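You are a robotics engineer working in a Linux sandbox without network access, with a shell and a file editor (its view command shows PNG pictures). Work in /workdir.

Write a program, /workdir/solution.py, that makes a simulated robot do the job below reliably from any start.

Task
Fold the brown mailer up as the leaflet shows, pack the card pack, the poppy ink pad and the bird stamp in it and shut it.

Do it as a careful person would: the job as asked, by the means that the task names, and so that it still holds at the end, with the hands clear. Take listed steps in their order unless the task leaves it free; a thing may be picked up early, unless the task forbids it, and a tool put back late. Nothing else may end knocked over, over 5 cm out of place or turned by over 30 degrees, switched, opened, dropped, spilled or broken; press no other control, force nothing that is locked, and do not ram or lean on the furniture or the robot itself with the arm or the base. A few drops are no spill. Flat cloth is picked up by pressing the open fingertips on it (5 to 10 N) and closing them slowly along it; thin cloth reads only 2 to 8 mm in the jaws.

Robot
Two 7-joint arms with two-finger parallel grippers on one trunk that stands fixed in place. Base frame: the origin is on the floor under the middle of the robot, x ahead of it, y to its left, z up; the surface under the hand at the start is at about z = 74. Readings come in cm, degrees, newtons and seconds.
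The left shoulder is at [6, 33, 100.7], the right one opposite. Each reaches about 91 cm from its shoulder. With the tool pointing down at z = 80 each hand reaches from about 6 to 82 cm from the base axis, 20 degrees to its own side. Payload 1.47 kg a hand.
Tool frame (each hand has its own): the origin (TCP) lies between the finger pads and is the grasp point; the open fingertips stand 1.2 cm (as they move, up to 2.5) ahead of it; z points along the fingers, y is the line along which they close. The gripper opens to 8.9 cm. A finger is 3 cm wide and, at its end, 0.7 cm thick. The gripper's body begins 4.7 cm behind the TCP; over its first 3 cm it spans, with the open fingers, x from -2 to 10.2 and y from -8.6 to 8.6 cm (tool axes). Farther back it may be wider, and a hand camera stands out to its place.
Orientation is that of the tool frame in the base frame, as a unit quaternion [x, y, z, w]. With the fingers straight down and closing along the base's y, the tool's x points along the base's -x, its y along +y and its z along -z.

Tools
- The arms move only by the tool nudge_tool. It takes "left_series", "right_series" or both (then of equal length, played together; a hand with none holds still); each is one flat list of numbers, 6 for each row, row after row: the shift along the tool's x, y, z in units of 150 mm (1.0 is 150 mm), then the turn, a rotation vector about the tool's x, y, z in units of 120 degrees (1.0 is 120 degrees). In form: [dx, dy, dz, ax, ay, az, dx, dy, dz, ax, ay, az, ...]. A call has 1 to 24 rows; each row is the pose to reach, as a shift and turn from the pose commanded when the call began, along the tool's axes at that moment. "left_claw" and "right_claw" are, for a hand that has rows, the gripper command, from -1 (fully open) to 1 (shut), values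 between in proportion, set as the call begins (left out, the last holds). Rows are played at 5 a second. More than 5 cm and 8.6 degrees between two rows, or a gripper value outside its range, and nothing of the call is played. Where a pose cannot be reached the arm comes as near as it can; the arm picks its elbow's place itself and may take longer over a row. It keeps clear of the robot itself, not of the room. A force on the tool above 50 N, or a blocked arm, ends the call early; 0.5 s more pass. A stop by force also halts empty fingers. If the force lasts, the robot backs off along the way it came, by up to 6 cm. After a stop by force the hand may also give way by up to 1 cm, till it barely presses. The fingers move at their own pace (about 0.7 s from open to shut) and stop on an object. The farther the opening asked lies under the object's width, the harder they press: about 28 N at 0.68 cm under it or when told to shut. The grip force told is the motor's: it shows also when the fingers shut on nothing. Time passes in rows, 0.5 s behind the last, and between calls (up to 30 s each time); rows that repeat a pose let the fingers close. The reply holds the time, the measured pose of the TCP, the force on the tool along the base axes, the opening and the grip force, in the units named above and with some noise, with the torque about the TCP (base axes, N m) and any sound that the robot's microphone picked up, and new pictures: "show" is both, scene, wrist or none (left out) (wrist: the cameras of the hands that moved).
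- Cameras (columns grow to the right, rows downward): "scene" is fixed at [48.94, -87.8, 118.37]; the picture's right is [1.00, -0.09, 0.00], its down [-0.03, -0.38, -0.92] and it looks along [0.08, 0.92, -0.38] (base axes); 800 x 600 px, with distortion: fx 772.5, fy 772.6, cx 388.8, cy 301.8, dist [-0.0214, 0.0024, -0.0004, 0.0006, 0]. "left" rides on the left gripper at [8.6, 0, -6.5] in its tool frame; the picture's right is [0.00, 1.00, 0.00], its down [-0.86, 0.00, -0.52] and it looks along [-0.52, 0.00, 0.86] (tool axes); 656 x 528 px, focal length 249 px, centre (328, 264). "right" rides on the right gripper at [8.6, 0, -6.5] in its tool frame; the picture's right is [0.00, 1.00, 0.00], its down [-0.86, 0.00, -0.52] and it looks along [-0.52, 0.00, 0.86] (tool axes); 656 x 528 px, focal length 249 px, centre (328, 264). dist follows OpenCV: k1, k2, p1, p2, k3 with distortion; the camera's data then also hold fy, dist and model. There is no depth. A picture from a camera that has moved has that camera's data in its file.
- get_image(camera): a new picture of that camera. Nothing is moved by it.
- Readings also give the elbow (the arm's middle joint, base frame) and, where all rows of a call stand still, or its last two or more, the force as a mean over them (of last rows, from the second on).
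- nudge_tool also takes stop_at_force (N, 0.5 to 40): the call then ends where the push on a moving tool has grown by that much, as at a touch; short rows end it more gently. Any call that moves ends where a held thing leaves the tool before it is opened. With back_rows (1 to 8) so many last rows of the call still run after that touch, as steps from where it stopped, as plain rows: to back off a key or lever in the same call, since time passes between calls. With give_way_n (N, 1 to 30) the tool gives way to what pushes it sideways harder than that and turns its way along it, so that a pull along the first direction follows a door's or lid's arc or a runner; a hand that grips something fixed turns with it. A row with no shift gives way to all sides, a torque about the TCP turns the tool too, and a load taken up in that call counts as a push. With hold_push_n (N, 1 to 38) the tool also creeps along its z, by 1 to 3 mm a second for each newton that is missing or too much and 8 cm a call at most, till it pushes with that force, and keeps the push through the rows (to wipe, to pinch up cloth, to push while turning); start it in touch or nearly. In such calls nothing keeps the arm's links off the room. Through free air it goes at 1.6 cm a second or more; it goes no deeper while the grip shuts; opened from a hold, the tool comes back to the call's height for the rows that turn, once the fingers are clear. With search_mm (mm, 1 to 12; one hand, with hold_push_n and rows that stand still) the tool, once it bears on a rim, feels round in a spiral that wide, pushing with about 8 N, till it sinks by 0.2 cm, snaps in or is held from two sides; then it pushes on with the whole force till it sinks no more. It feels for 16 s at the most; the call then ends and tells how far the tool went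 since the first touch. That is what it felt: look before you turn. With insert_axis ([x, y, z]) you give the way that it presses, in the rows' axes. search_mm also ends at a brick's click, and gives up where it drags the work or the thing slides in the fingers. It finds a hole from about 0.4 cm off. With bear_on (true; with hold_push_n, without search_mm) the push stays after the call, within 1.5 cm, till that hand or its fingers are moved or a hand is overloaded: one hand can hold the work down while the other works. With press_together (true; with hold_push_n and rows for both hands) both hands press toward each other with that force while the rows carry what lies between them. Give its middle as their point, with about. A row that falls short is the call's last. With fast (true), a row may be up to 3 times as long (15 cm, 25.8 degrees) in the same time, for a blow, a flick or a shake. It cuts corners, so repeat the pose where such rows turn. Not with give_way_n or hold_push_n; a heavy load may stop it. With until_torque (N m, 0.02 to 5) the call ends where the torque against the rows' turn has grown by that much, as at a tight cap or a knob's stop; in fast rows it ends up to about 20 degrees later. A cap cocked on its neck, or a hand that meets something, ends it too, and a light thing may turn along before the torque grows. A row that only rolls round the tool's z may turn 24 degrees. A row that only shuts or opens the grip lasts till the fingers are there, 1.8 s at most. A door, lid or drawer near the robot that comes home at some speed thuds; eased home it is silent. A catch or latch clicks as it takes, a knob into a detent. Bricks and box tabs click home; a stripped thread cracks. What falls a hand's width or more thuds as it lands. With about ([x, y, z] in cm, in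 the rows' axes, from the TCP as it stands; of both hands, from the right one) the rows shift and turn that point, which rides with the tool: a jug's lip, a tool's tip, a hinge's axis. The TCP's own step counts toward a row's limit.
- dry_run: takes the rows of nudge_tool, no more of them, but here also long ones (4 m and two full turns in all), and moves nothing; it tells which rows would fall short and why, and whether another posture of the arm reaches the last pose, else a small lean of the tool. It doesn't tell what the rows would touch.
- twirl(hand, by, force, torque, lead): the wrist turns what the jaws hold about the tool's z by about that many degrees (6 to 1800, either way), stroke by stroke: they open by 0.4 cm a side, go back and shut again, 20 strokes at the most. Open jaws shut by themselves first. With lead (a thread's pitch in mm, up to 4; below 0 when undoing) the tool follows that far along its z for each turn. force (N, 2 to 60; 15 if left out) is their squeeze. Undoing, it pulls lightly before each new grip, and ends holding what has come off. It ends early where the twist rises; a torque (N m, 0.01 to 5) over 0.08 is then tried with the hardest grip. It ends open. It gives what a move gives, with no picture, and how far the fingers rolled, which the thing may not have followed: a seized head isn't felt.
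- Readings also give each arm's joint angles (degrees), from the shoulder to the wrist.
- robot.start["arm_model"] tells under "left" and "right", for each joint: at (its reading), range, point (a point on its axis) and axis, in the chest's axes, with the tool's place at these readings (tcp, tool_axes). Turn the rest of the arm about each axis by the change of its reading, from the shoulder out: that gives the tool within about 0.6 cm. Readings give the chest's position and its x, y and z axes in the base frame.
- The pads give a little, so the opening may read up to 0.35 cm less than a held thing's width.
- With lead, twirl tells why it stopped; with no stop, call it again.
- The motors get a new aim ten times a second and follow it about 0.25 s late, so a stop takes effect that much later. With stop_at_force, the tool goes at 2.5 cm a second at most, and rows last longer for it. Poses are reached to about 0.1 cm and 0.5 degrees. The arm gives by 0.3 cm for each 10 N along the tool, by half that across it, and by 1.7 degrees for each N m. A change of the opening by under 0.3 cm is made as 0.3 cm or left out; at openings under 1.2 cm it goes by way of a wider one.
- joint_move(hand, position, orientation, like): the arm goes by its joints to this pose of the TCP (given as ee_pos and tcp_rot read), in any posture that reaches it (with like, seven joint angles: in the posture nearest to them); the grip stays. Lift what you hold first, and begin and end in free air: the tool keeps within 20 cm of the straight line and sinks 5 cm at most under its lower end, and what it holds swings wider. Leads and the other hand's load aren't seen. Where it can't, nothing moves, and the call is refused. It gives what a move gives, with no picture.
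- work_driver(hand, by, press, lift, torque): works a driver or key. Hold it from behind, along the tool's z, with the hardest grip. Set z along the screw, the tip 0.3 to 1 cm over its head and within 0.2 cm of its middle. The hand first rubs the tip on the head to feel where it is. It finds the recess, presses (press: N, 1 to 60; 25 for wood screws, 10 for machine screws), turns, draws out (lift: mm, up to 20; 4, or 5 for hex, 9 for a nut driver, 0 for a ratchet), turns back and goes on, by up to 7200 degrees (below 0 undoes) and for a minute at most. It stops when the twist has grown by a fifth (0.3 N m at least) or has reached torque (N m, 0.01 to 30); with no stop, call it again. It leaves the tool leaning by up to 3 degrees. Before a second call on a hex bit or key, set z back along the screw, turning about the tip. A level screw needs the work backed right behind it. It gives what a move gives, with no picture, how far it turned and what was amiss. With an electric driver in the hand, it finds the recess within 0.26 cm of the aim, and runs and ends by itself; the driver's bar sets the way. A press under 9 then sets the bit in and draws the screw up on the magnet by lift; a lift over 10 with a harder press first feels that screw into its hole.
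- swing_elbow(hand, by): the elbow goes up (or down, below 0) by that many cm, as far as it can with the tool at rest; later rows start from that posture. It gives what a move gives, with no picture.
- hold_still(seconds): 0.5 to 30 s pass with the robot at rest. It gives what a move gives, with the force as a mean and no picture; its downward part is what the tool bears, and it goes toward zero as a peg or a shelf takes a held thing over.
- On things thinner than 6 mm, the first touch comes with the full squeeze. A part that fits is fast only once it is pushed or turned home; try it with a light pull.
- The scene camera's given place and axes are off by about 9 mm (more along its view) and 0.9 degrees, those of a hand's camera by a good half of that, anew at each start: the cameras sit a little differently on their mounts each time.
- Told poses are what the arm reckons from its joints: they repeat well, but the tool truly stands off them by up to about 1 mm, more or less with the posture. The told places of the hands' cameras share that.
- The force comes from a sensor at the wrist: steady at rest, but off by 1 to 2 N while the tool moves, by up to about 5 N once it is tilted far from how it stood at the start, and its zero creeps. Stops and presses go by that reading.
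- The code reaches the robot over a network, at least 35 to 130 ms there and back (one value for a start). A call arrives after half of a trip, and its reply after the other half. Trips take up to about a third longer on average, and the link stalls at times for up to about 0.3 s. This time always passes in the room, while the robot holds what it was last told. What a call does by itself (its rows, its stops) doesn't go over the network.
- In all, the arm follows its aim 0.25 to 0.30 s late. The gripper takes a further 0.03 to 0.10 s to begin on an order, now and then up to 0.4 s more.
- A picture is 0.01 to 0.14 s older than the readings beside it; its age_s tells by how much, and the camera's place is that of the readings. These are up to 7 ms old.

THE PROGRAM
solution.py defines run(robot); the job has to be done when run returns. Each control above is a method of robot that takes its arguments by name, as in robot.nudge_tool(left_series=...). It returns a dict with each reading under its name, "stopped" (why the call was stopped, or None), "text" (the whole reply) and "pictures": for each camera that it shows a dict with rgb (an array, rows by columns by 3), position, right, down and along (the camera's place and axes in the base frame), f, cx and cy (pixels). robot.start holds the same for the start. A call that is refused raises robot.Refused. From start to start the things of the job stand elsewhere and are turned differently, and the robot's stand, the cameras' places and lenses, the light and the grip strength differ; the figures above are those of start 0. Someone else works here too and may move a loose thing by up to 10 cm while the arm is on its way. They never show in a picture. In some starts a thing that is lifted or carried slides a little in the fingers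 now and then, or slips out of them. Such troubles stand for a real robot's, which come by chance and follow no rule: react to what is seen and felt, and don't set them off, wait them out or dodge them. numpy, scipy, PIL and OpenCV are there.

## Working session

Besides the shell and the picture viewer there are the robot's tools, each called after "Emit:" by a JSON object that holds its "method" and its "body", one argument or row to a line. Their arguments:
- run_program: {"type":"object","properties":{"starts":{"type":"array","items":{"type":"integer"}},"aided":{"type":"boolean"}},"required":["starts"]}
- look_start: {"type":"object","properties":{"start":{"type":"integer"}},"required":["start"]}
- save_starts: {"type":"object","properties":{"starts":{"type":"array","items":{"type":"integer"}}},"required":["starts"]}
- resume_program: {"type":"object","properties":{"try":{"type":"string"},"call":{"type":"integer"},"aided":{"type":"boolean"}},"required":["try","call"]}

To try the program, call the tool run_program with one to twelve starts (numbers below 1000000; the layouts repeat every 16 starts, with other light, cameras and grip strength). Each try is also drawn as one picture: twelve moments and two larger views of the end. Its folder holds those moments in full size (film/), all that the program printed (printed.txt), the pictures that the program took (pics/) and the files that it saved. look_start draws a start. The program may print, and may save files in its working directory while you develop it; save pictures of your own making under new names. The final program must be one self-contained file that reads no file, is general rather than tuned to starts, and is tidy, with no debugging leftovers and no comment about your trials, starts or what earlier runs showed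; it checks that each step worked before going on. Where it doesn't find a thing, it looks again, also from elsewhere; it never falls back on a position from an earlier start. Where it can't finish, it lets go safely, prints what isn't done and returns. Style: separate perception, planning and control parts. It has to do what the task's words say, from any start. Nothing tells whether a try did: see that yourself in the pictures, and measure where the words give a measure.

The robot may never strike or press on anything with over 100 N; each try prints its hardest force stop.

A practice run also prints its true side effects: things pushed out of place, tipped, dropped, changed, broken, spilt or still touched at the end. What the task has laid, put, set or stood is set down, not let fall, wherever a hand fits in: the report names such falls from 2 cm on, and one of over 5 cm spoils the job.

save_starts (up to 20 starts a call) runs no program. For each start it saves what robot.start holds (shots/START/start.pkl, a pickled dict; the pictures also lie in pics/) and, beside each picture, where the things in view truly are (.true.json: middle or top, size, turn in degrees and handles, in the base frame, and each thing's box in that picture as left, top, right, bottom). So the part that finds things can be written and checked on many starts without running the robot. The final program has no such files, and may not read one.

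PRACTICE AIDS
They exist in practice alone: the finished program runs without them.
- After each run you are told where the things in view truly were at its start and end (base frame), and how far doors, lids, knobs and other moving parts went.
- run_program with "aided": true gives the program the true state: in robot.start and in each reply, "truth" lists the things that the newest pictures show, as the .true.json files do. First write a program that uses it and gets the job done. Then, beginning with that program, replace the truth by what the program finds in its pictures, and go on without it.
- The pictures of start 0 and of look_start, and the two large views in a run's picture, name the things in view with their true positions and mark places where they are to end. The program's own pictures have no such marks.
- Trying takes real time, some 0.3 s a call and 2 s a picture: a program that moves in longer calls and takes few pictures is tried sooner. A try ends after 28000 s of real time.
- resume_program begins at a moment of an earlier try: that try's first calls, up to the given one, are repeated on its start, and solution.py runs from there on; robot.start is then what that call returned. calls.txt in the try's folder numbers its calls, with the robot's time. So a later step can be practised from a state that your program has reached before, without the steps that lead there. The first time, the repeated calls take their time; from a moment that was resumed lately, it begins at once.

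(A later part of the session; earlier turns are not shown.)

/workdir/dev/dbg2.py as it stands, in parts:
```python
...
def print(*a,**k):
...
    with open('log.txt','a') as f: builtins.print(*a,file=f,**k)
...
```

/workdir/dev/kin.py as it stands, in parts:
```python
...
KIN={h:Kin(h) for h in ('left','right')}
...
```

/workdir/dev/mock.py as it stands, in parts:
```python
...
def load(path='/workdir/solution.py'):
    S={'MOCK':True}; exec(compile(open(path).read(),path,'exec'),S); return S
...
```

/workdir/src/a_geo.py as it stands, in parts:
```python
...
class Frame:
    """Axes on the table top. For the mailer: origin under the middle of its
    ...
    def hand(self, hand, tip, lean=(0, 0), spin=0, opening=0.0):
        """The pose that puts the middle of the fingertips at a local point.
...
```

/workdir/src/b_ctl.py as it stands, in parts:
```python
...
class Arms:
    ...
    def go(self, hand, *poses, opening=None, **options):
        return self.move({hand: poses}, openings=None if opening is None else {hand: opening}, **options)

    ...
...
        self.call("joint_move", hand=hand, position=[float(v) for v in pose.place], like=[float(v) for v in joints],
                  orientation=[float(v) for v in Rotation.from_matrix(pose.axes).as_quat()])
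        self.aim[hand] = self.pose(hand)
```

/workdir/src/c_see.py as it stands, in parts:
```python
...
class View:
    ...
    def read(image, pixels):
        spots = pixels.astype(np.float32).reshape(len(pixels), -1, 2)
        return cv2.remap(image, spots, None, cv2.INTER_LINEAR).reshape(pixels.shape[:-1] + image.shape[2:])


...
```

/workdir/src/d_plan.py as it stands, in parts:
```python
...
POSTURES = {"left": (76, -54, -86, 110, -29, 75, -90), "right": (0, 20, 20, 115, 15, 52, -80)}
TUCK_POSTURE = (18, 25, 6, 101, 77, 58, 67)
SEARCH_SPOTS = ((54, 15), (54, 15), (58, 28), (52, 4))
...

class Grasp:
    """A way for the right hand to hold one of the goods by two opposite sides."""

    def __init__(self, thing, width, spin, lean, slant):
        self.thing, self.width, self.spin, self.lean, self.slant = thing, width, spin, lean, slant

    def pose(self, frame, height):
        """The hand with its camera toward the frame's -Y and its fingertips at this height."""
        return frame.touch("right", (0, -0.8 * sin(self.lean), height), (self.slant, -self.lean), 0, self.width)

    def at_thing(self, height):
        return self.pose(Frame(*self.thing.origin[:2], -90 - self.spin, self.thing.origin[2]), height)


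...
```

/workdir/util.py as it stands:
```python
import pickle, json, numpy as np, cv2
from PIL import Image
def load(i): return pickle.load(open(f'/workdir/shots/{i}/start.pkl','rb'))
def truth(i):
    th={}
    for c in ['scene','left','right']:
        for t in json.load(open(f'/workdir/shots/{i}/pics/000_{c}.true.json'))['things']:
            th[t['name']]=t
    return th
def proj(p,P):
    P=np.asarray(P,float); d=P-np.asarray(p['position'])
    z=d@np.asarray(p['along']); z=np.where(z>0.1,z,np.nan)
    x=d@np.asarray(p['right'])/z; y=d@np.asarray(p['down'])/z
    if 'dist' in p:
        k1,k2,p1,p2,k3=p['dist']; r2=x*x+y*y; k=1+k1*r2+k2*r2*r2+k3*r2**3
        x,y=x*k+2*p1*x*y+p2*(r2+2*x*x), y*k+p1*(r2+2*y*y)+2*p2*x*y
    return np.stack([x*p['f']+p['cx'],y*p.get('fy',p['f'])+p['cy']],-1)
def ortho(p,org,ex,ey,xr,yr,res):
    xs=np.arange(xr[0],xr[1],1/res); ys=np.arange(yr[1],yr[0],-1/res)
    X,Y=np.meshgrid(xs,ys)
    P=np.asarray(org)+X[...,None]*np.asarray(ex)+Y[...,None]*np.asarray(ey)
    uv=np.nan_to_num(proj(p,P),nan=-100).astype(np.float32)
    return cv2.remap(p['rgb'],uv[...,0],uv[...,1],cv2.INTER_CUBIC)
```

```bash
        return self.box.hand("left", (0, *(spot - opening / 2 * np.array([cos(lean), -sin(lean)]))), (0, lean), 270, opening)

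    def by_front_finger(self, spot, angle):
        """The front finger at the spot and the rear one on the lid at this angle."""
        start, radial = self.on_lid(angle, 0), np.array([-sin(angle), cos(angle)])
        offset = np.array(spot) - start
        rear = start + radial * (offset @ radial - np.sqrt(self.OPENING ** 2 - offset @ offset + (offset @ radial) ** 2))
        return self.by_rear_finger(rear, -np.degrees(np.arctan2(rear[1] - spot[1], rear[0] - spot[0])), self.OPENING)

    def astride(self):
        return self.by_rear_finger(self.on_lid(0, 9.4, 0.9), 15, 8.9)

    def tipping_path(self):
        return [self.by_rear_finger(self.on_lid(angle, 9.4), 15, 8.9) for angle in range(0, 36, 5)]

    def steering_path(self):
        """Brings the flap's edge in behind the front wall as the lid comes down."""
        spots = ((self.on_flap(40, 74, 4.4), 40), (self.on_flap(45, 92, 5), 45), (self.on_flap(50, 105, 5.75), 50),
                 ((-5.25, 8.7), 53), ((-5.15, 8.4), 59), ((-5.6, 8.4), 66), ((-6.2, 8.5), 76), ((-6.5, 8.6), 86))
        return [self.by_front_finger(spot, angle) for spot, angle in spots]

    def shut(self):
        return self.by_front_finger((-6.5, 8.6), 90)
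P
python3 - <<'P'
s=open('/workdir/src/b_ctl.py').read()
s=s.replace('''            self.aim.update({hand: self.pose(hand) for hand in rows})
            if "as much as was asked" in stopped:
                return True
            if "held thing" not in stopped:
                raise Trouble(stopped or short[0])
            done = int(stopped.split("row ")[1].split()[0])
            rows = {hand: rows_through(hand, self.aim[hand], [batch[hand][done - 1]], step) + left_over[done:]
                    for hand, left_over in rows.items()}
''','''            wanted, self.aim = self.aim, {hand: self.pose(hand) for hand in HANDS}
            if "as much as was asked" in stopped:
                return True
            if "held thing" not in stopped:
                raise Trouble(stopped or short[0])
            done = int(stopped.split("row ")[1].split()[0])
            wanted.update({hand: poses[done - 1] for hand, poses in batch.items()})
            rows = {hand: rows_through(hand, self.aim[hand], [wanted[hand]], step) + rows.get(hand, [])[done:]
                    for hand in HANDS}
''')
s=s.replace('''    def take_posture(self, hand, joints):
        """Puts the elbow back near this posture while the tool keeps its pose."""
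        pose = self.aim[hand]
        self.call("joint_move", hand=hand, position=[float(v) for v in pose.place], like=[float(v) for v in joints],
                  orientation=[float(v) for v in Rotation.from_matrix(pose.axes).as_quat()])
        self.aim[hand] = self.pose(hand)''','''    def take_posture(self, hand, joints, pose=None):
        """Brings the arm near this posture, with the tool at the pose or where it is."""
        pose = pose or self.aim[hand]
        self.call("joint_move", hand=hand, position=[float(v) for v in pose.place], like=[float(v) for v in joints],
                  orientation=[float(v) for v in Rotation.from_matrix(pose.axes).as_quat()])
        self.aim[hand] = self.pose(hand)''')
open('/workdir/src/b_ctl.py','w').write(s)
s=open('/workdir/src/c_see.py').read()
s=s.replace('''def find_table_edge''','''def track_mailer(views, mailer, doubts):
    """The mailer as the views show it, starting from a guess, or None. doubts
    holds, in degrees, how little is known of the hinges that were just worked."""
    all_doubts = dict.fromkeys(NAMES[1:], 2.0) | doubts
    found = []
    for moved in (False, True):
        guess = search_place(views, mailer, 12, 24) if moved else mailer
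        for hinge, doubt in doubts.items():
            guess = search_angle(views, guess, hinge, doubt)
        guess = fit_mailer(views, guess, all_doubts)
        found.append((agreement(views, guess), moved, guess))
        if found[-1][0] > 0.8:
            break
    share, _, best = max(found)
    return best if share > 0.6 else None


def find_table_edge''')
s=s.replace("    find_thing.score = best_score\n","")
open('/workdir/src/c_see.py','w').write(s)
P
cat > src/e_job.py <<'P'


def require(condition, otherwise):
    if not condition:
        raise Trouble(otherwise)


def apart(first, second):
    """Distance in cm and turn in degrees between two frames on the table."""
    return np.linalg.norm(first.origin[:2] - second.origin[:2]), abs((first.yaw - second.yaw + 180) % 360 - 180)


class Job:
    """The steps of the job, each with its checks."""

    def __init__(self, robot):
        self.arms = Arms(robot)
        self.shoulder = np.add(robot.start["chest position"], robot.start["arm_model"]["right"]["point"][0])
        self.mounts = {hand: np.zeros(6) for hand in HANDS}
        self.mailer = None
        self.bench = None
        self.stack = None

    @property
    def box(self):
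        return self.mailer.frame

    def angle(self, hinge):
        return self.mailer.angles[hinge]

    # ---- looking

    def views(self, hands=HANDS):
        self.arms.wait(0.5)
        pictures = {hand: self.arms.picture(hand) for hand in hands}
        state = {hand: (self.arms.pose(hand), self.arms.opening(hand)) for hand in HANDS}
        return [View(hand, picture, self.mounts[hand], state) for hand, picture in pictures.items()]

    def expect(self, angles):
        self.mailer = self.mailer.folded(angles)

    def look(self, worked=None, doubt=10):
        """Finds the mailer anew. worked: the angles expected of the hinges just worked."""
        self.expect(worked or {})
        found = track_mailer(self.views(), self.mailer, dict.fromkeys(worked or {}, doubt))
        require(found, "the mailer is not to be seen where it should be")
        self.mailer = found
        return found.frame

    def survey(self):
        """Finds the flat blank and the table's edge, and the cameras' true mounts with them."""
        arms = self.arms
        for hand, pose in survey_poses(*SEARCH_SPOTS[0])[0].items():
            arms.take_posture(hand, POSTURES[hand], pose)
        for spot in SEARCH_SPOTS:
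            self.mounts = {hand: np.zeros(6) for hand in HANDS}
            arms.move({hand: [pose] for hand, pose in survey_poses(*spot)[0].items()}, openings=dict.fromkeys(HANDS, 0))
            views = self.views()
            mailer = search_place(views, Mailer(Frame(*spot, -90)), 22, 180)
            for poses in survey_poses(*np.clip(mailer.frame.origin[:2], (50, 12), (56, 24)))[1:]:
                arms.move({hand: [pose] for hand, pose in poses.items()})
                views += self.views()
            self.mailer = fit_mailer(views, mailer, {}, (20, 14, 10, 7, 5, 4, 3, 3), calibrate=True)
            if all(agreement(views[k:k + 2], self.mailer) > 0.8 for k in range(0, len(views), 2)):
                self.bench = find_table_edge(views, self.mailer)
                if self.bench:
                    return
        raise Trouble("the flat mailer was not found")

    # ---- the flat blank

    def place_blank(self):
        """Slides the blank under two fingertips to the table's edge."""
        arms, goal = self.arms, folding_place(self.bench)

        def on(box, height, force=0):
            return {hand: [pressing(drag_pose(self.bench, box, hand, height), force)] for hand in HANDS}

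        for _ in range(10):
            before = self.box
            arms.move(on(before, 9))
            box = self.look()
            off_across, off_edge, _ = np.abs(goal.local(box.origin))
            if off_across < 1.2 and off_edge < 0.6 and apart(box, goal)[1] < 3:
                return
            if apart(box, before)[0] > 5:
                continue
            arms.move(on(box, 1.5))
            arms.move(on(box, CARD, 8), step=0.7)
            frames = drag_frames(box, goal)
            arms.move({hand: [on(frame, CARD, 8)[hand][0] for frame in frames] for hand in HANDS})
            arms.move(on(frames[-1], 1.5))
            self.mailer = Mailer(goal, self.mailer.angles)
        raise Trouble("the blank would not slide to the table's edge")

    # ---- front and back walls

    def fold_back_wall(self):
        arms, box = self.arms, self.box
        arms.move({"left": [overhang_pose(box, 8), overhang_pose(box, 1.2)],
                   "right": [under_lid_pose(box, 20, 11), under_lid_pose(box, 19, 5)]}, openings={"left": 8.9})
        arms.go("left", overhang_pose(box, see_saw_depth(box, self.bench)), step=0.4)
        self.mark("seesaw")
        arms.go("right", under_lid_pose(box, 18), under_lid_pose(box, 10.5), step=2)
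        arms.go("left", overhang_pose(box, 1.5), step=0.6)
        arms.go("left", overhang_pose(box, 6), floor_hold_pose(box, 8), floor_hold_pose(box, 4))
        arms.go("left", pressing(floor_hold_pose(box, CARD), 24), step=1)
        box = self.look({"back wall": 20, "right lid wing": 15})
        require(self.angle("back wall") > 8, "the finger did not get under the lid")
        arms.go("right", *[behind_lid_pose(box, angle) for angle in (*range(24, 97, 6), *range(88, 51, -6))])
        self.mark("first")
        arms.go("left", floor_hold_pose(box, CARD), floor_hold_pose(box, 4))
        arms.go("left", box.touch("left", (-10, -2, 7), (-15, 0), 70, 6), wall_hold_pose(box, 5, -2),
                wall_hold_pose(box, 1, -2), opening=6)
        self.mark("before hold")
        arms.go("left", pressing(wall_hold_pose(box, CARD, -2), 20), step=1)
        box = self.look({"back wall": 52, "right lid wing": 7})
        arms.go("right", *[behind_lid_pose(box, angle) for angle in np.linspace(55, 143, 14)])
        arms.wait(10)
        self.mark("held")
        arms.go("right", *[behind_lid_pose(box, angle) for angle in np.linspace(143, 62, 10)])
        arms.go("right", arms.aim["right"].backed(12), watch_pose(box, "right"))
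        self.look({"back wall": 75})
        require(self.angle("back wall") > 60, "the back wall does not stay up")

    def fold_front_wall(self):
        arms, box = self.arms, self.box
        start = front_wall_pose(box, 0, 2.7)
        arms.move({"right": [*front_wall_approach(box), start.raised(7), start],
                   "left": [wall_hold_pose(box, 1, -2), wall_hold_pose(box, 1, 2)]})
        arms.go("left", pressing(wall_hold_pose(box, CARD, 2), 20), step=1)
        arms.go("right", *[front_wall_pose(box, angle) for angle in (*np.linspace(0, 56, 12), *np.linspace(63, 142, 11))])
        arms.wait(10)
        self.mark("held")
        arms.go("right", *[front_wall_pose(box, angle) for angle in np.linspace(138, 60, 8)])
        holder = wall_hold_pose(box, CARD, 2)
        arms.move({"left": [holder, holder.backed(8), watch_pose(box, "left")],
                   "right": [arms.aim["right"].backed(5), *front_wall_approach(box)[::-1], watch_pose(box, "right")]})
        self.look({"front wall": 82})
        require(self.angle("front wall") > 65, "the front wall does not stay up")

    def hold_front_wall(self, hand):
        arms, box = self.arms, self.box
        arms.go(hand, *pinch_approach(box, hand), pinch_pose(box, hand, along=-6.3), opening=4)
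        require(arms.grip(hand, 0, 4) > 0.15, "the fingers missed the front wall")
        arms.go(hand, pressing(pinch_pose(box, hand), 4))
        self.expect({"front wall": 90})

    def leave_front_wall(self, hand):
        self.arms.grip(hand, 4)
        self.arms.go(hand, *pinch_approach(self.box, hand)[::-1], watch_pose(self.box, hand))

    # ---- ears

    def fold_ears(self, hand):
        arms = self.arms
        arms.go(hand, ear_approach(self.box, hand), opening=0)
        box = self.look()
        for end in (1, -1):
            reach, push, leave = ear_paths(box, hand, end)
            arms.go(hand, *reach)
            arms.go(hand, *push)
            arms.wait(3)
            self.mark("ear")
            arms.go(hand, *leave)
        arms.go(hand, watch_pose(box, hand))
        ears = (f"{hand} back ear", f"{hand} front ear")
        self.look(dict.fromkeys(ears, 80))
        require(min(map(self.angle, ears)) > 55, f"a {hand} ear does not stay folded")

    def fold_all_ears(self):
        self.hold_front_wall("left")
        self.fold_ears("right")
        self.leave_front_wall("left")
        self.look({"front wall": 84}, 4)
        self.hold_front_wall("right")
        self.fold_ears("left")

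    def square_walls(self):
        """Stands the back wall upright and keeps both walls so by their left ears."""
        arms, box = self.arms, self.box
        arms.go("left", box.hand("left", (-16, -2, 18), (-20, 0), 70))
        arms.take_posture("left", POSTURES["left"])
        arms.go("left", box.hand("left", (-14, -1, 14), (-10, -6)), ear_hold_pose(box, 10, -10.2),
                ear_hold_pose(box, 3, -10), opening=5)
        arms.go("left", *[ear_hold_pose(box, 1.2)] * 2, opening=2)
        arms.go("left", pressing(ear_hold_pose(box, 0.45), 8), step=0.5)
        self.mark("astride")
        arms.grip("right", 4)
        arms.go("right", *pinch_approach(box, "right")[::-1])
        arms.go("right", box.hand("right", (26, 12, 16), (55, 5), 90), behind_lid_pose(box, 58, 22),
                behind_lid_pose(box, 58), opening=0)
        arms.go("right", *[behind_lid_pose(box, angle) for angle in (*np.linspace(60, 94, 6), 86)])
        self.mark("lid")
        arms.go("left", ear_hold_pose(box, 1.6))
        require(arms.grip("left", 0, 4) > 0.15, "the fingers missed the left ears")
        arms.go("right", behind_lid_pose(box, 76), behind_lid_pose(box, 76, 22), watch_pose(box, "right"))
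        arms.take_posture("right", POSTURES["right"])
        self.expect({"left front ear": 90, "left back ear": 90})
        self.look({"front wall": 84, "back wall": 85}, 4)

    # ---- side walls

    def raise_side(self, hand, pivot, degrees):
        """The other hand tips the mailer so that a finger gets under the side and lifts it."""
        arms, other, wall = self.arms, OTHER[hand], SideWall(self.box, hand)
        seat = arms.aim[other]
        arms.move({other: [wall.tipping(seat, pivot, degrees)], hand: wall.beside_path()}, openings={hand: 0})
        self.mark("tipped")
        arms.go(hand, wall.pose(22, 3, 58, 90))
        arms.go(other, wall.tipping(seat, pivot, degrees / 2), seat)
        arms.go(hand, *wall.raising_path())
        self.expect({f"{hand} front ear": 90, f"{hand} back ear": 90})
        self.look({f"{hand} outer wall": 88}, 4)

    def roll_side(self, hand):
        arms, wall = self.arms, SideWall(self.box, hand)
        arms.go(hand, *wall.creasing_path(), step=0.6)
        self.mark("creased")
        arms.go(hand, *wall.leaving_path())
        arms.go(hand, *wall.gathering_path(), opening=6)
        arms.go(hand, *wall.rolling_path(), step=1)
        self.mark("rolled")
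        for opening, poses in wall.closing_moves():
            arms.go(hand, *poses, opening=opening)
        self.expect({f"{hand} outer wall": 90, f"{hand} wall top": 78, f"{hand} inner wall": 102})
        self.mark("closed")
        require(0.8 < arms.opening(hand) < 1.1, f"the {hand} side wall did not roll over the ears")

    def press_wall_home(self, hand):
        arms, wall = self.arms, SideWall(self.box, hand)
        arms.grip(hand, 2.5)
        arms.go(hand, wall.pose(9.5, 11, 0))
        arms.go(hand, wall.pose(9.5, 11, 0), wall.pose(9.5, 9, 0), opening=0)
        arms.go(hand, pressing(wall.pose(9.5, 7.6, 0), 18), step=0.6)
        self.mark("pressed")
        arms.go(hand, wall.pose(9.5, 10, 0), self.box.hand(hand, (SIDE[hand] * 16, -2, 16), (SIDE[hand] * 15, 0), 30),
                watch_pose(self.box, hand))
        self.expect({f"{hand} wall top": 87, f"{hand} inner wall": 93})

    def fold_right_side(self):
        arms = self.arms
        self.raise_side("right", 25, 8)
        height = self.box.local(arms.pose("left").tip())[2]
        arms.go("left", pressing(ear_hold_pose(self.box, height - 0.2), 9), step=0.5)
        arms.go("left", pressing(ear_hold_pose(self.box, self.box.local(arms.pose("left").tip())[2]), 3))
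        self.mark("screwed")
        self.roll_side("right")

    def fold_left_side(self):
        arms, box = self.arms, self.box
        arms.go("right", pressing(arms.aim["right"], 4))
        arms.grip("left", 3)
        arms.go("left", ear_hold_pose(box, 10), box.hand("left", (-16, 0, 15), (-15, 0), 20), watch_pose(box, "left"))
        self.look({"left front ear": 84, "left back ear": 80}, 5)
        self.raise_side("left", 9.98, 10)
        self.roll_side("left")
        self.press_wall_home("left")

    def slide_box(self):
        """The right hand, still on its side wall, takes the box to where both arms reach it."""
        arms, box, goal = self.arms, self.look(), packing_place(self.bench)
        held = arms.aim["right"]
        arms.go("right", Pose(goal.point(*box.local(held.place)), goal.axes @ box.axes.T @ held.axes), step=2)
        self.mailer = Mailer(goal, self.mailer.angles)
        arms.go("left", watch_pose(goal, "left"))
        self.look()
        self.press_wall_home("right")
        self.look({"back wall": 87}, 3)

    # ---- packing

    def find(self, name, level):
        return find_thing(self.views(["right"])[0], name, level)

    def search(self, name):
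        for x, y in ((60, -26), (68, -22), (56, -36), (52, -12)):
            self.arms.go("right", Frame(x, y, -90).hand("right", (0, -8, 18), (0, -20), 0))
            thing = self.find(name, TABLE + TRAY_FLOOR)
            if thing:
                return thing
        raise Trouble(f"the {name} was not found")

    def pick(self, name):
        arms = self.arms
        thing = self.search(name)
        for _ in range(5):
            grasp = plan_grasp(thing, GOODS[name], self.shoulder)
            require(grasp, f"the {name} is out of reach")
            arms.go("right", grasp.at_thing(7), opening=grasp.width + 1.8)
            seen = self.find(name, TABLE + TRAY_FLOOR) or self.search(name)
            near, thing = apart(seen, thing)[0] < 2, seen
            if near:
                grasp = plan_grasp(thing, GOODS[name], self.shoulder)
                arms.go("right", grasp.at_thing(3), opening=grasp.width + 1.8)
                arms.go("right", grasp.at_thing(0.3), step=1, stop_at_force=8)
                if abs(arms.grip("right", grasp.width - 0.4) - grasp.width) < 0.25:
                    return grasp
                arms.grip("right", grasp.width + 1.8)
                arms.go("right", grasp.at_thing(7))
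        raise Trouble(f"the {name} could not be gripped")

    def pack(self, name):
        arms, box = self.arms, self.box
        self.stack = self.stack or Frame(*box.point(0, 0.5, 0)[:2], box.yaw, TABLE + CARD)
        grasp = self.pick(name)
        self.mark("gripped")
        beside, above = (Frame(*box.point(across, -2, 0)[:2], box.yaw) for across in (20, 10))
        over = grasp.pose(self.stack, TABLE + 10.5 - self.stack.origin[2])
        arms.go("right", grasp.at_thing(4.5), grasp.pose(beside, 5), grasp.pose(beside, 10.5), grasp.pose(above, 10.5), over)
        self.mark("carried")
        require(arms.opening("right") > grasp.width - 0.25, f"the {name} slipped out")
        arms.go("right", grasp.pose(self.stack, 1.5))
        arms.go("right", grasp.pose(self.stack, -0.4), step=0.3, stop_at_force=4)
        self.mark("set")
        arms.grip("right", grasp.width + 1, 2)
        arms.go("right", over)
        placed = self.find(name, self.stack.origin[2])
        arms.go("right", grasp.pose(above, 11), grasp.pose(beside, 14))
        require(placed and apart(placed, self.stack)[0] < 2, f"the {name} does not lie in the box")
        self.stack = Frame(*placed.origin[:2], box.yaw, placed.origin[2] + GOODS[name][2])

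    # ---- the lid

    def fold_tuck_flap(self):
        arms = self.arms
        arms.go("right", watch_pose(self.box, "right"))
        self.look()
        self.hold_front_wall("left")
        box, back_wall = self.box, self.angle("back wall")
        start = tuck_pose(box, 0, back_wall)
        arms.go("right", *tuck_approach(box), start.backed(7), opening=6)
        arms.take_posture("right", TUCK_POSTURE)
        arms.go("right", start)
        require(arms.grip("right", 0, 4) > 0.15, "the fingers missed the tuck flap")
        arms.go("right", *[tuck_pose(box, angle, back_wall) for angle in np.linspace(7, 130, 18)])
        arms.wait(8)
        arms.go("right", *[tuck_pose(box, angle, back_wall) for angle in np.linspace(122, 75, 7)])
        arms.grip("right", 3)
        arms.go("right", arms.aim["right"].backed(7), box.hand("right", (24, 2, 22), (55, 0), 100))
        arms.take_posture("right", POSTURES["right"])
        self.look({"tuck flap": 74})

    def fold_wing(self, hand):
        arms, box, side = self.arms, self.box, SIDE[hand]
        start = wing_pose(box, hand, 0, gap=2)
        arms.go(hand, box.hand(hand, (side * 24, 6, 17), (side * 58, 5), 90), start.backed(5), start, opening=0)
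        arms.go(hand, *[wing_pose(box, hand, angle) for angle in np.linspace(10, 160, 15)])
        arms.wait(8)
        self.mark("wing")
        arms.go(hand, *[wing_pose(box, hand, angle, force=0) for angle in np.linspace(150, 80, 7)])
        arms.go(hand, box.hand(hand, (side * 22, 0, 16), (side * 55, 0), 90))
        self.look({f"{hand} lid wing": 94})

    def fold_wings(self):
        self.fold_wing("right")
        self.leave_front_wall("left")
        self.look()
        self.hold_front_wall("right")
        self.fold_wing("left")
        self.leave_front_wall("right")

    def shut_lid(self):
        arms, box = self.arms, self.look()
        lid = Lid(box)
        arms.go("right", box.hand("right", (17, -2, 14), (32, 0), 180), top_hold_pose(box, 3), top_hold_pose(box, 0.7),
                opening=0)
        arms.go("right", pressing(top_hold_pose(box, 0), 15), step=0.6)
        arms.go("left", box.hand("left", (-18, -2, 27), (-10, 0), 200), lid.astride().backed(7), lid.astride(), opening=8.9)
        arms.go("left", *lid.tipping_path())
        arms.go("left", *[lid.by_rear_finger(lid.on_lid(37, 9.2), 15, Lid.OPENING)] * 2, opening=Lid.OPENING)
        for pose in lid.steering_path():
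            arms.go("left", pose, step=0.5)
            self.mark("steer")
        arms.go("left", pressing(lid.shut(), 15), step=0.5)
        self.mark("pressed")
        arms.go("left", lid.shut().raised(2), step=0.5)
        arms.move({"left": [lid.shut().raised(10), box.hand("left", (-18, -2, 20), (-20, 0), 200), watch_pose(box, "left")],
                   "right": [top_hold_pose(box, 3), box.hand("right", (17, -2, 14), (32, 0), 180), watch_pose(box, "right")]})
        arms.wait(5)
        self.expect({"tuck flap": 90, "left lid wing": 90, "right lid wing": 90})
        self.look({"lid": 85}, 8)
        require(self.angle("lid") + self.angle("back wall") > 174, "the lid is not shut")

    def steps(self):
        return [("find the mailer", self.survey), ("slide the blank into place", self.place_blank),
                ("fold the back wall", self.fold_back_wall), ("fold the front wall", self.fold_front_wall),
                ("fold the ears", self.fold_all_ears), ("square the walls", self.square_walls),
                ("fold the right side", self.fold_right_side), ("fold the left side", self.fold_left_side),
                ("slide the box", self.slide_box),
                *[(f"pack the {name}", lambda name=name: self.pack(name)) for name in GOODS],
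                ("fold the tuck flap", self.fold_tuck_flap), ("fold the wings", self.fold_wings),
                ("shut the lid", self.shut_lid)]
P
cat > dev/dbg2.py <<'P'


# ---------------- dev only ----------------
import builtins, pickle, sys, traceback
MOCK=globals().get('MOCK')
def print(*a,**k):
    if MOCK: return builtins.print(*a,**k)
    with open('log.txt','a') as f: builtins.print(*a,file=f,**k)
def r1(v): return '['+' '.join(f'{x:.1f}' for x in v)+']'
def r0(v): return '['+' '.join(f'{x:.0f}' for x in v)+']'
SH={'front wall':'F','back wall':'B','left front ear':'lfe','right front ear':'rfe','left back ear':'lbe','right back ear':'rbe','left outer wall':'lo','left wall top':'lt','left inner wall':'li','right outer wall':'ro','right wall top':'rt','right inner wall':'ri','lid':'lid','left lid wing':'lw','right lid wing':'rw','tuck flap':'tk'}
TRUTH={}; SEEN=set(); OLD={}; EXTRA=[]; STEP=['']; N=[0,0]
def note_truth(rep):
    for x in rep.get('truth') or []:
        n=x['name'].replace('brown mailer ',''); TRUTH[n]=x
        if rep.get('pictures'): SEEN.add(n)
_call=Arms.call
def _dbg_call(s,name,**a):
    rep=_call(s,name,**a); note_truth(rep); N[0]+=1
    for line in rep.get('text','').split('\n'):
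        if line.strip() and not line.startswith(('t:','left_','right_','chest','left joints','right joints','truth','picture','taken')): EXTRA.append('<'+line[:75].replace('stopped in ','').replace('the ','')+'>')
    return rep
Arms.call=_dbg_call
def true_mailer():
    t=TRUTH['brown mailer']; return Mailer(Frame(*t['centre'][:2],t['yaw']),{k:v['now'] for k,v in TRUTH.items() if 'now' in v and k in PANELS})
def log(job,tag):
    arms=job.arms; o=f"{STEP[0]}:{tag} #{N[0]} t{arms.reply['t']:.0f}"
    m=true_mailer().frame if 'brown mailer' in TRUTH else job.mailer and job.box
    for h in HANDS if m else ():
        w=arms.opening(h); F=arms.force(h); P=m.local(arms.pose(h).tip(w))
        if abs(P[0])<16 or np.linalg.norm(F)>2: o+=f" |{h[0]}{r1(P)} F{r0(F@m.axes)}"+(f' w{w}' if w>.1 else '')
    if 'brown mailer' in TRUTH:
        cur={SH.get(k,k):round(v['now']) for k,v in TRUTH.items() if 'now' in v}
        t=TRUTH['brown mailer']; cur['c']=(*t['centre'][:2],round(t['yaw']),t['tilt'])
        for g in GOODS:
            if g in TRUTH: cur[g.split()[-1]]=(*TRUTH[g]['centre'],round(TRUTH[g]['yaw']),TRUTH[g]['tilt'])
        ch={k:v for k,v in cur.items() if np.abs(np.subtract(v,OLD.get(k,0))).max()>(1 if k in SH.values() else .15)}
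        OLD.update(ch); o+=' | '+' '.join(f'{k}={v}' for k,v in ch.items()).replace(', ',',')
    print(o,*EXTRA); EXTRA.clear()
Job.mark=lambda s,tag: log(s,tag)
LAST={}
_picture=Arms.picture
def _dbg_picture(s,c):
    p=_picture(s,c); LAST[c]=p; return p
Arms.picture=_dbg_picture
def save(job,tag,**more):
    if MOCK: return LAST.clear()
    N[1]+=1; pics={c:{**p,'rgb':cv2.imencode('.png',p['rgb'])[1]} for c,p in LAST.items()}; LAST.clear()
    pickle.dump({'pics':pics,'truth':dict(TRUTH),'seen':set(SEEN),'mounts':{h:m.copy() for h,m in job.mounts.items()},'step':STEP[0],'call':N[0],
      'bench':job.bench and (*job.bench.origin[:2],job.bench.yaw),'mailer':job.mailer and (*job.box.origin[:2],job.box.yaw,dict(job.mailer.angles)),
      'reply':{k:v for k,v in job.arms.reply.items() if k not in('pictures','truth','text','arm_model')},**more},open(f'snap_{N[1]:02d}_{tag}.pkl','wb')); SEEN.clear()
_views=Job.views
def _dbg_views(s,hands=HANDS):
    v=_views(s,hands) if not MOCK else []
    if STEP[0]=='survey': save(s,'survey')
    return v
Job.views=_dbg_views
_track=track_mailer
def track_mailer(views,mailer,doubts):
    if MOCK: log(JOB[0],'look'); return mailer
    save(JOB[0],'look',doubts=doubts); found=_track(views,mailer,doubts); tag=f'look{N[1]}'
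    if 'brown mailer' in TRUTH:
        T=true_mailer()
        if found:
            e=T.frame.local(found.frame.origin); dy=(found.frame.yaw-T.frame.yaw+180)%360-180
            tag+=f" e({e[0]:.1f},{e[1]:.1f},{dy:.0f}) a{agreement(views,found):.2f} "+' '.join(f'{SH[k]}{found.angles[k]-T.angles[k]:+.0f}' for k in SH if abs(found.angles[k]-T.angles[k])>(2.5 if k in doubts or k.endswith('t wall') or k=='back wall' else 8))
        else: tag+=' LOST'
        if USE_TRUTH: found=T
    elif found: tag+=f" ({found.frame.origin[0]:.1f},{found.frame.origin[1]:.1f},{found.frame.yaw:.0f}) a{agreement(views,found):.2f} "+' '.join(f'{SH[k]}={found.angles[k]:.0f}' for k in doubts)
    else: tag+=' LOST'
    log(JOB[0],tag); return found
_find=Job.find
def _dbg_find(s,name,level):
    if MOCK: return Frame(*MOCK_GOODS[name],level) if level==TABLE+TRAY_FLOOR else s.stack
    g=_find(s,name,level); save(s,'find',name=name,level=level); t=TRUTH.get(name); tag=f'find{N[1]} '
    if t:
        tag+='LOST' if g is None else f"e({g.origin[0]-t['centre'][0]:.1f},{g.origin[1]-t['centre'][1]:.1f},{(g.yaw-t['yaw']+90)%180-90:.0f})"
        if USE_TRUTH: g=Frame(*t['centre'][:2],t['yaw'],level)
    else: tag+='LOST' if g is None else f"({g.origin[0]:.1f},{g.origin[1]:.1f},{g.yaw:.0f})"
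    log(s,tag); return g
Job.find=_dbg_find
JOB=[]; USE_TRUTH=True; FIRST=0; STOP=99; STATE=None
def run(robot):
    job=Job(robot); JOB.append(job); note_truth(robot.start)
    if STATE:
        job.mounts={h:np.array(v) for h,v in STATE['mounts'].items()}; job.bench=Frame(*STATE['bench']); job.mailer=Mailer(Frame(*STATE['mailer'][:3]),STATE['mailer'][3]); N[0]=STATE['call']
        job.stack=STATE.get('stack') and Frame(*STATE['stack'])
        for h,(p,R) in STATE['aim'].items(): job.arms.aim[h]=Pose(p,np.array(R))
    try:
        for k,(name,step) in enumerate(job.steps()):
            if not FIRST<=k<STOP: continue
            STEP[0]='survey' if k==0 else str(k)
            if k and not MOCK: pickle.dump({'mounts':{h:v.tolist() for h,v in job.mounts.items()},'bench':[*map(float,job.bench.origin[:2]),float(job.bench.yaw)],'mailer':[*map(float,job.box.origin[:2]),float(job.box.yaw),{n:float(v) for n,v in job.mailer.angles.items()}],'call':N[0],
                'stack':job.stack and [*map(float,job.stack.origin[:2]),float(job.stack.yaw),float(job.stack.origin[2])],'aim':{h:(p.place.tolist(),p.axes.tolist()) for h,p in job.arms.aim.items()}},open(f'state_{k}.pkl','wb'))
            step()
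        log(job,'DONE')
    except Trouble as e:
        print('TROUBLE',str(e)[:200],r0(job.arms.reply['left_joint angles']),r0(job.arms.reply['right_joint angles']),'line',[f.lineno for f in traceback.extract_tb(sys.exc_info()[2])][1:3])
        if not MOCK:
            for c in ('scene',*HANDS): job.arms.picture(c)
            save(job,'abort'); log(job,'ABORT')
P
cat > mk.sh <<'P'
#!/bin/bash
# dev build: ./mk.sh ['extra python line' ...]
cd /workdir; (cat src/a_geo.py src/c_see.py src/d_plan.py src/b_ctl.py src/e_job.py dev/dbg2.py; for l in "$@"; do echo "$l"; done) > solution.py; python3 -m py_compile solution.py
P
cat > dev/mock2.py <<'P'
"""python3 dev/mock2.py start edge : kinematic run of the whole job"""
import sys; sys.path.insert(0,'/workdir/dev'); sys.path.insert(0,'/workdir')
from mock import *
from util import truth
S=load(); start=int(sys.argv[1]); edge=float(sys.argv[2]); T=truth(start); t=T['brown mailer']; quiet=len(sys.argv)>3
M=Mock([*t['centre'][:2],t['yaw']],start); st=pickle.load(open(f'/workdir/shots/{start}/start.pkl','rb')); M.start.update({k:st[k] for k in ('chest position','arm_model')})
S['MOCK_GOODS']={n:(*T[n]['centre'][:2],T[n]['yaw']) for n in S['GOODS']}
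def log(job,tag):
    bad=any(W[0]<8 or W[2]<2.5 or W[3]>35 for h,W in M.worst.items() if h in M.moved) or M.hh<2 or M.aa<2
    if bad or not quiet: print(f"{S['STEP'][0]}:{tag:10s} t{M.t:.0f}",*[f"|{h[0]} lim{W[0]:.0f}(J{W[1]}) sv{W[2]:.1f} dq{W[3]:.0f} {S['r0'](M.q[h])}" for h,W in M.worst.items() if h in M.moved],f'hh{M.hh:.0f} aa{M.aa:.0f}')
    M.reset()
S['log']=log; S['require']=lambda c,o: None
def survey(job):
    for h,p in S['survey_poses'](54,15)[0].items(): job.arms.take_posture(h,S['POSTURES'][h],p)
    for P in S['survey_poses'](*np.clip(t['centre'][:2],(50,12),(56,24)))[1:]: job.arms.move({h:[p] for h,p in P.items()},openings={'left':0,'right':0}); log(job,'sv')
    job.mailer=S['Mailer'](S['Frame'](*t['centre'][:2],t['yaw'])); job.bench=S['Frame'](edge,15,-90)
S['Job'].survey=survey
g=S['Arms'].grip
S['Arms'].grip=lambda s,h,o,rows=3: g(s,h,o,rows)+.4
S['run'](M)
P
./mk.sh && python3 dev/mock2.py 0 39.2 2>&1 | cut -c1-200
```

```text
survey:sv         t6 |l lim43(J4) sv7.8 dq6 [72 -27 -71 138 -1 36 -5] |r lim52(J4) sv6.7 dq7 [8 2 22 129 30 27 0] hh16 aa36
survey:sv         t11 |l lim44(J4) sv8.0 dq7 [98 -55 -75 122 -42 74 -130] |r lim32(J7) sv6.9 dq7 [4 9 29 111 9 54 -143] hh11 aa26
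survey:sv         t13 |l lim50(J7) sv10.5 dq5 [107 -63 -106 113 -25 51 -82] |r lim36(J7) sv8.7 dq4 [-4 30 25 112 46 38 -110] hh15 aa28
1:look       t15 |l lim44(J4) sv10.5 dq7 [103 -42 -93 137 -27 40 -61] |r lim75(J4) sv9.1 dq14 [10 31 14 98 23 44 -84] hh10 aa29
1:look       t26 |l lim42(J4) sv10.2 dq9 [79 -44 -93 132 -25 54 -86] |r lim69(J4) sv7.4 dq4 [32 25 14 110 25 30 -66] hh10 aa29
2:seesaw     t31 |l lim22(J4) sv7.0 dq12 [100 -33 -100 158 -68 36 -118] |r lim44(J7) sv7.5 dq15 [-7 62 36 83 62 43 -131] hh13 aa32
2:look       t37 |l lim21(J4) sv7.1 dq15 [117 -40 -113 138 -61 42 -128] |r lim44(J7) sv7.5 dq3 [4 68 36 72 62 38 -127] hh13 aa26
2:first      t42 |r lim48(J2) sv7.2 dq5 [3 63 36 73 59 49 -115] hh5 aa20
2:before hold t47 |l lim39(J4) sv8.8 dq10 [82 -63 -114 122 -15 59 -111] hh11 aa25
2:look       t48 |l lim51(J2) sv11.1 dq1 [84 -65 -117 121 -16 58 -112] hh20 aa50
2:held       t61 |r lim56(J2) sv7.6 dq4 [5 31 40 116 65 31 -108] hh22 aa45
2:look       t66 |r lim50(J4) sv7.6 dq15 [-9 9 40 131 65 36 -113] hh22 aa45
3:held       t87 |l lim49(J2) sv10.7 dq8 [91 -67 -118 113 -15 60 -110] |r lim34(J3) sv4.8 dq15 [-84 -58 141 98 11 -3 72] hh7 aa27
3:look       t94 |l lim50(J2) sv9.9 dq6 [77 -52 -103 110 -10 77 -109] |r lim34(J3) sv4.5 dq16 [-3 8 34 130 66 37 -113] hh7 aa27
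4:look       t100 |l lim31(J4) sv9.0 dq11 [79 -38 -99 150 -8 36 -101] |r lim39(J7) sv8.1 dq9 [-6 32 32 113 67 38 -136] hh22 aa42
4:ear        t106 |r lim22(J7) sv5.7 dq8 [8 52 41 101 83 20 -151] hh7 aa29
4:ear        t115 |r lim15(J7) sv4.8 dq9 [5 50 46 108 99 17 -145] hh7 aa28
4:look       t117 |r lim29(J7) sv5.2 dq12 [-14 9 45 131 64 36 -112] hh9 aa31
4:look       t121 |l lim31(J4) sv8.9 dq11 [78 -49 -105 110 -7 77 -111] hh23 aa42
4:look       t126 |l lim48(J2) sv8.7 dq8 [98 -68 -113 89 -9 80 -119] |r lim50(J4) sv5.9 dq14 [23 38 35 114 25 7 -68] hh17 aa42
4:ear        t133 |l lim40(J2) sv8.6 dq8 [93 -70 -114 121 -10 53 -117] hh7 aa29
4:ear        t141 |l lim45(J2) sv10.1 dq8 [85 -62 -115 132 -4 51 -104] hh7 aa28
4:look       t144 |l lim52(J2) sv9.8 dq5 [78 -49 -105 110 -7 77 -111] hh10 aa31
5:astride    t152 |l lim26(J7) sv8.6 dq8 [96 -61 -98 136 -74 65 -134] hh5 aa16
5:lid        t160 |r lim53(J2) sv5.9 dq9 [-5 53 46 89 48 48 -101] hh6 aa16
5:look       t166 |l lim41(J7) sv12.1 dq3 [95 -61 -96 136 -72 66 -134] |r lim50(J4) sv7.1 dq11 [1 8 29 130 66 38 -114] hh13 aa28
6:tipped     t168 |l lim33(J7) sv12.2 dq7 [89 -65 -92 135 -66 66 -142] |r lim20(J7) sv8.5 dq15 [-7 26 25 132 89 43 -155] hh27 aa41
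6:look       t173 |l lim37(J7) sv12.1 dq4 [95 -60 -96 136 -72 66 -135] |r lim20(J7) sv5.8 dq7 [29 25 19 114 31 22 -147] hh14 aa20
6:screwed    t175 |l lim41(J7) sv12.1 dq1 [96 -61 -97 136 -73 65 -134] hh14 aa20
6:creased    t178 |r lim28(J7) sv7.1 dq7 [53 42 0 79 -3 57 -126] hh6 aa8
6:rolled     t183 |r lim23(J7) sv7.2 dq9 [47 37 3 98 10 32 -138] hh7 aa10
6:closed     t188 |r lim41(J7) sv7.1 dq12 [55 43 -4 87 1 48 -129] hh5 aa5
7:look       t194 |l lim36(J7) sv10.7 dq5 [75 -65 -95 110 -22 81 -98] |r lim46(J7) sv8.6 dq0 [55 43 -4 87 1 48 -129] hh8 aa10
7:tipped     t195 |l lim35(J2) sv9.5 dq5 [82 -81 -109 93 -24 84 -112] |r lim39(J7) sv9.3 dq7 [49 38 1 99 7 34 -136] hh21 aa40
7:look       t201 |l lim32(J7) sv10.1 dq7 [76 -77 -87 133 -51 67 -143] |r lim43(J7) sv8.6 dq7 [55 43 -4 87 1 48 -129] hh8 aa20
7:creased    t204 |l lim28(J7) sv12.1 dq4 [91 -59 -85 139 -68 68 -132] hh6 aa8
7:rolled     t209 |l lim23(J7) sv12.1 dq4 [86 -71 -93 138 -69 62 -142] hh6 aa10
7:closed     t214 |l lim37(J7) sv12.0 dq6 [92 -62 -94 139 -76 64 -133] hh5 aa5
7:pressed    t218 |l lim38(J7) sv12.1 dq6 [88 -60 -85 138 -68 69 -135] hh8 aa10
8:look       t222 |l lim38(J7) sv10.8 dq5 [75 -67 -94 109 -24 81 -97] hh9 aa10
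8:look       t225 |l lim49(J2) sv11.0 dq4 [80 -66 -92 120 -23 68 -88] |r lim37(J7) sv8.9 dq3 [47 33 -5 105 1 40 -138] hh19 aa36
8:pressed    t230 |r lim37(J7) sv9.7 dq4 [48 28 -6 103 1 47 -138] hh19 aa36
8:look       t233 |r lim37(J7) sv9.8 dq6 [29 6 -16 131 63 53 -121] hh20 aa36
9:gripped    t244 |r lim13(J7) sv8.4 dq7 [18 38 -21 100 18 45 -51] hh32 aa63
9:carried    t251 |r lim31(J7) sv7.1 dq11 [40 42 10 74 -8 65 -129] hh12 aa27
9:set        t254 |r lim47(J7) sv7.4 dq5 [41 50 9 78 -9 53 -128] hh11 aa26
10:gripped    t267 |r lim11(J7) sv7.1 dq11 [15 29 -7 114 6 38 -29] hh11 aa26
10:carried    t274 |r lim34(J7) sv7.0 dq11 [32 44 23 73 -17 66 -124] hh12 aa27
10:set        t277 |r lim52(J7) sv7.3 dq4 [33 50 21 77 -19 56 -122] hh12 aa26
11:gripped    t290 |r lim6(J7) sv7.0 dq11 [4 24 13 122 -9 35 -20] hh11 aa26
11:carried    t296 |r lim40(J7) sv6.9 dq11 [24 48 37 73 -29 69 -118] hh12 aa27
11:set        t299 |r lim58(J7) sv7.2 dq3 [24 53 35 76 -32 61 -116] hh12 aa27
12:look       t306 |r lim38(J7) sv6.9 dq11 [-30 7 45 132 57 47 -118] hh11 aa27
12:look       t343 |l lim34(J4) sv11.0 dq8 [97 -52 -103 147 -33 29 -69] |r lim35(J5) sv8.8 dq12 [-9 5 16 123 63 64 -110] hh7 aa28
13:wing       t357 |r lim13(J7) sv7.1 dq10 [6 27 31 118 130 30 -162] hh7 aa25
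13:look       t360 |r lim17(J7) sv7.3 dq8 [-12 8 23 129 68 57 -127] hh7 aa26
13:look       t363 |l lim34(J4) sv11.0 dq8 [80 -65 -93 120 -22 68 -89] hh22 aa43
13:wing       t381 |l lim34(J2) sv7.9 dq14 [91 -75 -103 144 -17 11 -81] |r lim47(J4) sv5.4 dq13 [11 29 36 124 50 13 -97] hh5 aa25
13:look       t384 |l lim35(J2) sv11.1 dq7 [82 -70 -94 116 -17 71 -91] hh6 aa26
14:look       t387 |r lim47(J4) sv5.4 dq9 [-11 6 25 131 60 49 -120] hh17 aa43
14:steer      t403 |l lim50(J2) sv7.0 dq9 [67 15 -49 114 16 68 100] |r lim50(J4) sv6.9 dq10 [8 22 30 124 41 24 -2] hh7 aa13
14:steer      t404 |l lim50(J4) sv6.8 dq6 [76 2 -52 131 1 46 113] hh6 aa12
14:steer      t406 |l lim39(J4) sv5.6 dq6 [75 -4 -51 142 -20 28 132] hh5 aa12
14:steer      t407 |l lim25(J7) sv4.9 dq11 [71 -5 -48 147 -41 18 150] hh5 aa12
14:steer      t408 |l lim34(J7) sv4.9 dq10 [75 -1 -50 144 -21 22 133] hh5 aa12
14:steer      t409 |l lim40(J4) sv5.3 dq12 [76 1 -51 141 -9 28 123] hh5 aa12
14:steer      t409 |l lim46(J4) sv6.6 dq14 [74 6 -50 135 5 37 111] hh5 aa11
14:steer      t410 |l lim50(J4) sv7.5 dq6 [70 13 -48 127 15 49 102] hh5 aa11
14:pressed    t411 |l lim55(J4) sv8.7 dq2 [67 17 -46 124 19 53 98] hh5 aa11
14:look       t425 |l lim41(J2) sv6.7 dq9 [80 -75 -89 119 -32 72 -81] |r lim50(J4) sv7.4 dq10 [-12 6 26 131 60 49 -120] hh5 aa11
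14:DONE       t425 hh99 aa99
```

```bash
cd /workdir && python3 - <<'P'
s=open('src/e_job.py').read()
s=s.replace('''        for x, y in ((60, -26), (68, -22), (56, -36), (52, -12)):
            self.arms.go("right", Frame(x, y, -90).hand("right", (0, -8, 18), (0, -20), 0))
''','''        for pose in goods_search_poses():
            self.arms.take_posture("right", GOODS_POSTURE, pose)
''')
open('src/e_job.py','w').write(s)
s=open('src/d_plan.py').read()
s=s.replace('''class Grasp:''','''def goods_search_poses():
    return [Frame(x, y, -90).hand("right", (0, 0, 20), (0, -25), 180) for x, y in ((49, -25), (60, -24), (42, -16), (46, -42))]


class Grasp:''')
s=s.replace("TUCK_POSTURE =","GOODS_POSTURE = (8, 0, 0, 125, 0, 30, 5)\nTUCK_POSTURE =")
open('src/d_plan.py','w').write(s)
P
./mk.sh; (for i in 0 2 3 4 5 8 9 10; do echo "== $i"; python3 dev/mock2.py $i 39.2 q 2>&1 | cut -c1-170; done > /tmp/m1.txt &  for i in 11 12 13 14 15 1 6 7; do e=39.2; [ $i = 1 -o $i = 6 ] && e=44.2; echo "== $i"; python3 dev/mock2.py $i $e q 2>&1 | cut -c1-170; done > /tmp/m2.txt; wait); cat /tmp/m1.txt /tmp/m2.txt
```

```text
== 0
== 2
== 3
4:ear        t111 |r lim-1(J7) sv1.5 dq19 [-8 68 68 108 84 -4 -147] hh7 aa28
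4:look       t114 |r lim29(J7) sv2.4 dq15 [-32 15 65 132 57 30 -108] hh9 aa31
== 4
4:ear        t112 |r lim-3(J7) sv1.1 dq21 [-9 69 69 108 82 -4 -146] hh7 aa28
4:look       t115 |r lim30(J7) sv2.4 dq15 [-33 15 65 132 56 30 -108] hh9 aa31
== 5
10:gripped    t260 |r lim5(J7) sv6.9 dq11 [12 30 6 112 -5 39 -169] hh11 aa26
10:carried    t264 |r lim6(J7) sv7.0 dq11 [39 42 12 74 -9 65 -128] hh12 aa27
== 8
== 9
4:ear        t110 |r lim16(J7) sv1.9 dq33 [-12 74 71 114 53 -10 -121] hh7 aa28
== 10
10:gripped    t261 |r lim-16(J7) sv7.0 dq11 [6 27 -6 117 4 37 -191] hh11 aa26
10:carried    t265 |r lim-15(J7) sv7.1 dq11 [44 42 5 74 -3 65 -131] hh12 aa27
== 11
4:ear        t111 |r lim-0(J7) sv1.9 dq18 [-8 66 66 108 86 -2 -148] hh7 aa28
4:look       t114 |r lim28(J7) sv2.5 dq15 [-32 14 64 131 57 31 -108] hh9 aa31
10:gripped    t260 |r lim6(J7) sv6.9 dq11 [5 37 8 99 -7 44 -169] hh11 aa26
10:carried    t264 |r lim6(J7) sv7.0 dq11 [37 43 16 74 -12 65 -126] hh12 aa27
== 12
4:ear        t114 |r lim8(J7) sv3.3 dq12 [-2 57 57 108 94 8 -148] hh7 aa28
== 13
Traceback (most recent call last):
  File "/workdir/dev/mock2.py", line 20, in <module>
    S['run'](M)
    ~~~~~~~~^^^
  File "/workdir/solution.py", line 1460, in run
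    step()
    ~~~~^^
  File "/workdir/solution.py", line 1363, in <lambda>
    *[(f"pack the {name}", lambda name=name: self.pack(name)) for name in GOODS],
                                             ~~~~~~~~~^^^^^^
  File "/workdir/solution.py", line 1278, in pack
    grasp = self.pick(name)
  File "/workdir/solution.py", line 1262, in pick
    arms.go("right", grasp.at_thing(7), opening=grasp.width + 1.8)
                     ^^^^^^^^^^^^^^
AttributeError: 'NoneType' object has no attribute 'at_thing'
== 14
4:ear        t111 |r lim-1(J7) sv1.8 dq18 [-8 67 67 108 85 -2 -147] hh7 aa28
4:look       t114 |r lim29(J7) sv2.5 dq15 [-32 14 65 131 57 31 -108] hh9 aa31
== 15
== 1
== 6
== 7
```

```bash
cd /workdir && cat > dev/t6.py <<'P'
import sys; sys.path.insert(0,'/workdir/dev'); sys.path.insert(0,'/workdir')
from mock import *
from util import truth
S=load(); F=S['Frame']; sh=np.array([6,-33,100.7]); print(KIN['right'].rng.tolist())
for i in range(16):
    T=truth(i); o=f'{i:2d}'
    for n,size in S['GOODS'].items():
        t=T[n]; th=F(*t['centre'][:2],t['yaw'],74.4); d=th.origin-sh; az=np.degrees(np.arctan2(d[1],d[0])); first=(-t['yaw']+90)%180-90
        def reach(lean,slant=0,spin=first):
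            p=S['Grasp'](th,size[1],spin,lean,slant).at_thing(.3); return np.linalg.norm(p.place-24.7*p.axes[:,2]-sh)
        need=[l for l in range(0,41) if reach(l)<70.3]
        o+=f" | {t['centre'][0]:.0f},{t['centre'][1]:.0f} d{reach(0):.0f} spin{first:.0f} rel{first+az:.0f} lean{need[0] if need else '-'}".ljust(40)
    print(o)
P
python3 dev/t6.py
```

```text
[[-175.0, 175.0], [-116.0, 118.0], [-175.0, 175.0], [-3.0, 181.0], [-175.0, 175.0], [-95.0, 178.0], [-175.0, 175.0]]
 0 | 64,-33 d58 spin-40 rel-40 lean0       | 59,-26 d53 spin-33 rel-25 lean0       | 54,-19 d50 spin-43 rel-26 lean0      
 1 | 71,-20 d67 spin63 rel75 lean0         | 63,-23 d58 spin70 rel80 lean0         | 55,-27 d50 spin60 rel67 lean0        
 2 | 69,-25 d63 spin16 rel23 lean0         | 72,-17 d68 spin23 rel37 lean0         | 74,-9 d73 spin13 rel33 lean6         
 3 | 57,-18 d53 spin-86 rel-70 lean0       | 66,-20 d61 spin-79 rel-66 lean0       | 74,-20 d69 spin-89 rel-79 lean0      
 4 | 49,-19 d45 spin-80 rel-62 lean0       | 58,-21 d53 spin-73 rel-60 lean0       | 66,-23 d61 spin-82 rel-73 lean0      
 5 | 55,-8 d55 spin-17 rel10 lean0         | 57,-16 d54 spin-10 rel8 lean0         | 60,-25 d54 spin-20 rel-11 lean0      
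 6 | 60,-21 d55 spin-56 rel-43 lean0       | 67,-26 d61 spin-49 rel-43 lean0       | 74,-31 d68 spin-59 rel-58 lean0      
 7 | 55,-13 d53 spin-25 rel-3 lean0        | 58,-22 d54 spin-18 rel-6 lean0        | 62,-29 d56 spin-28 rel-24 lean0      
 8 | 71,-34 d65 spin-66 rel-67 lean0       | 63,-30 d57 spin-59 rel-56 lean0       | 55,-26 d50 spin-69 rel-61 lean0      
 9 | 66,-17 d62 spin-72 rel-57 lean0       | 75,-20 d70 spin-65 rel-54 lean0       | 83,-23 d77 spin-75 rel-68 lean-      
10 | 60,-41 d55 spin-15 rel-24 lean0       | 58,-32 d52 spin-8 rel-7 lean0         | 56,-24 d51 spin-18 rel-8 lean0       
11 | 65,-30 d59 spin-12 rel-9 lean0        | 64,-21 d59 spin-5 rel7 lean0          | 62,-12 d60 spin-15 rel5 lean0        
12 | 77,-16 d73 spin26 rel39 lean7         | 72,-24 d67 spin33 rel41 lean0         | 68,-31 d62 spin23 rel25 lean0        
13 | 78,-11 d76 spin-86 rel-69 lean-       | 70,-10 d68 spin-79 rel-59 lean0       | 61,-9 d60 spin-89 rel-66 lean0       
14 | 54,-19 d50 spin-88 rel-72 lean0       | 63,-20 d58 spin-81 rel-68 lean0       | 71,-20 d67 spin89 rel100 lean0       
15 | 70,-16 d67 spin80 rel94 lean0         | 62,-18 d58 spin87 rel102 lean0        | 53,-19 d49 spin77 rel94 lean0        
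```

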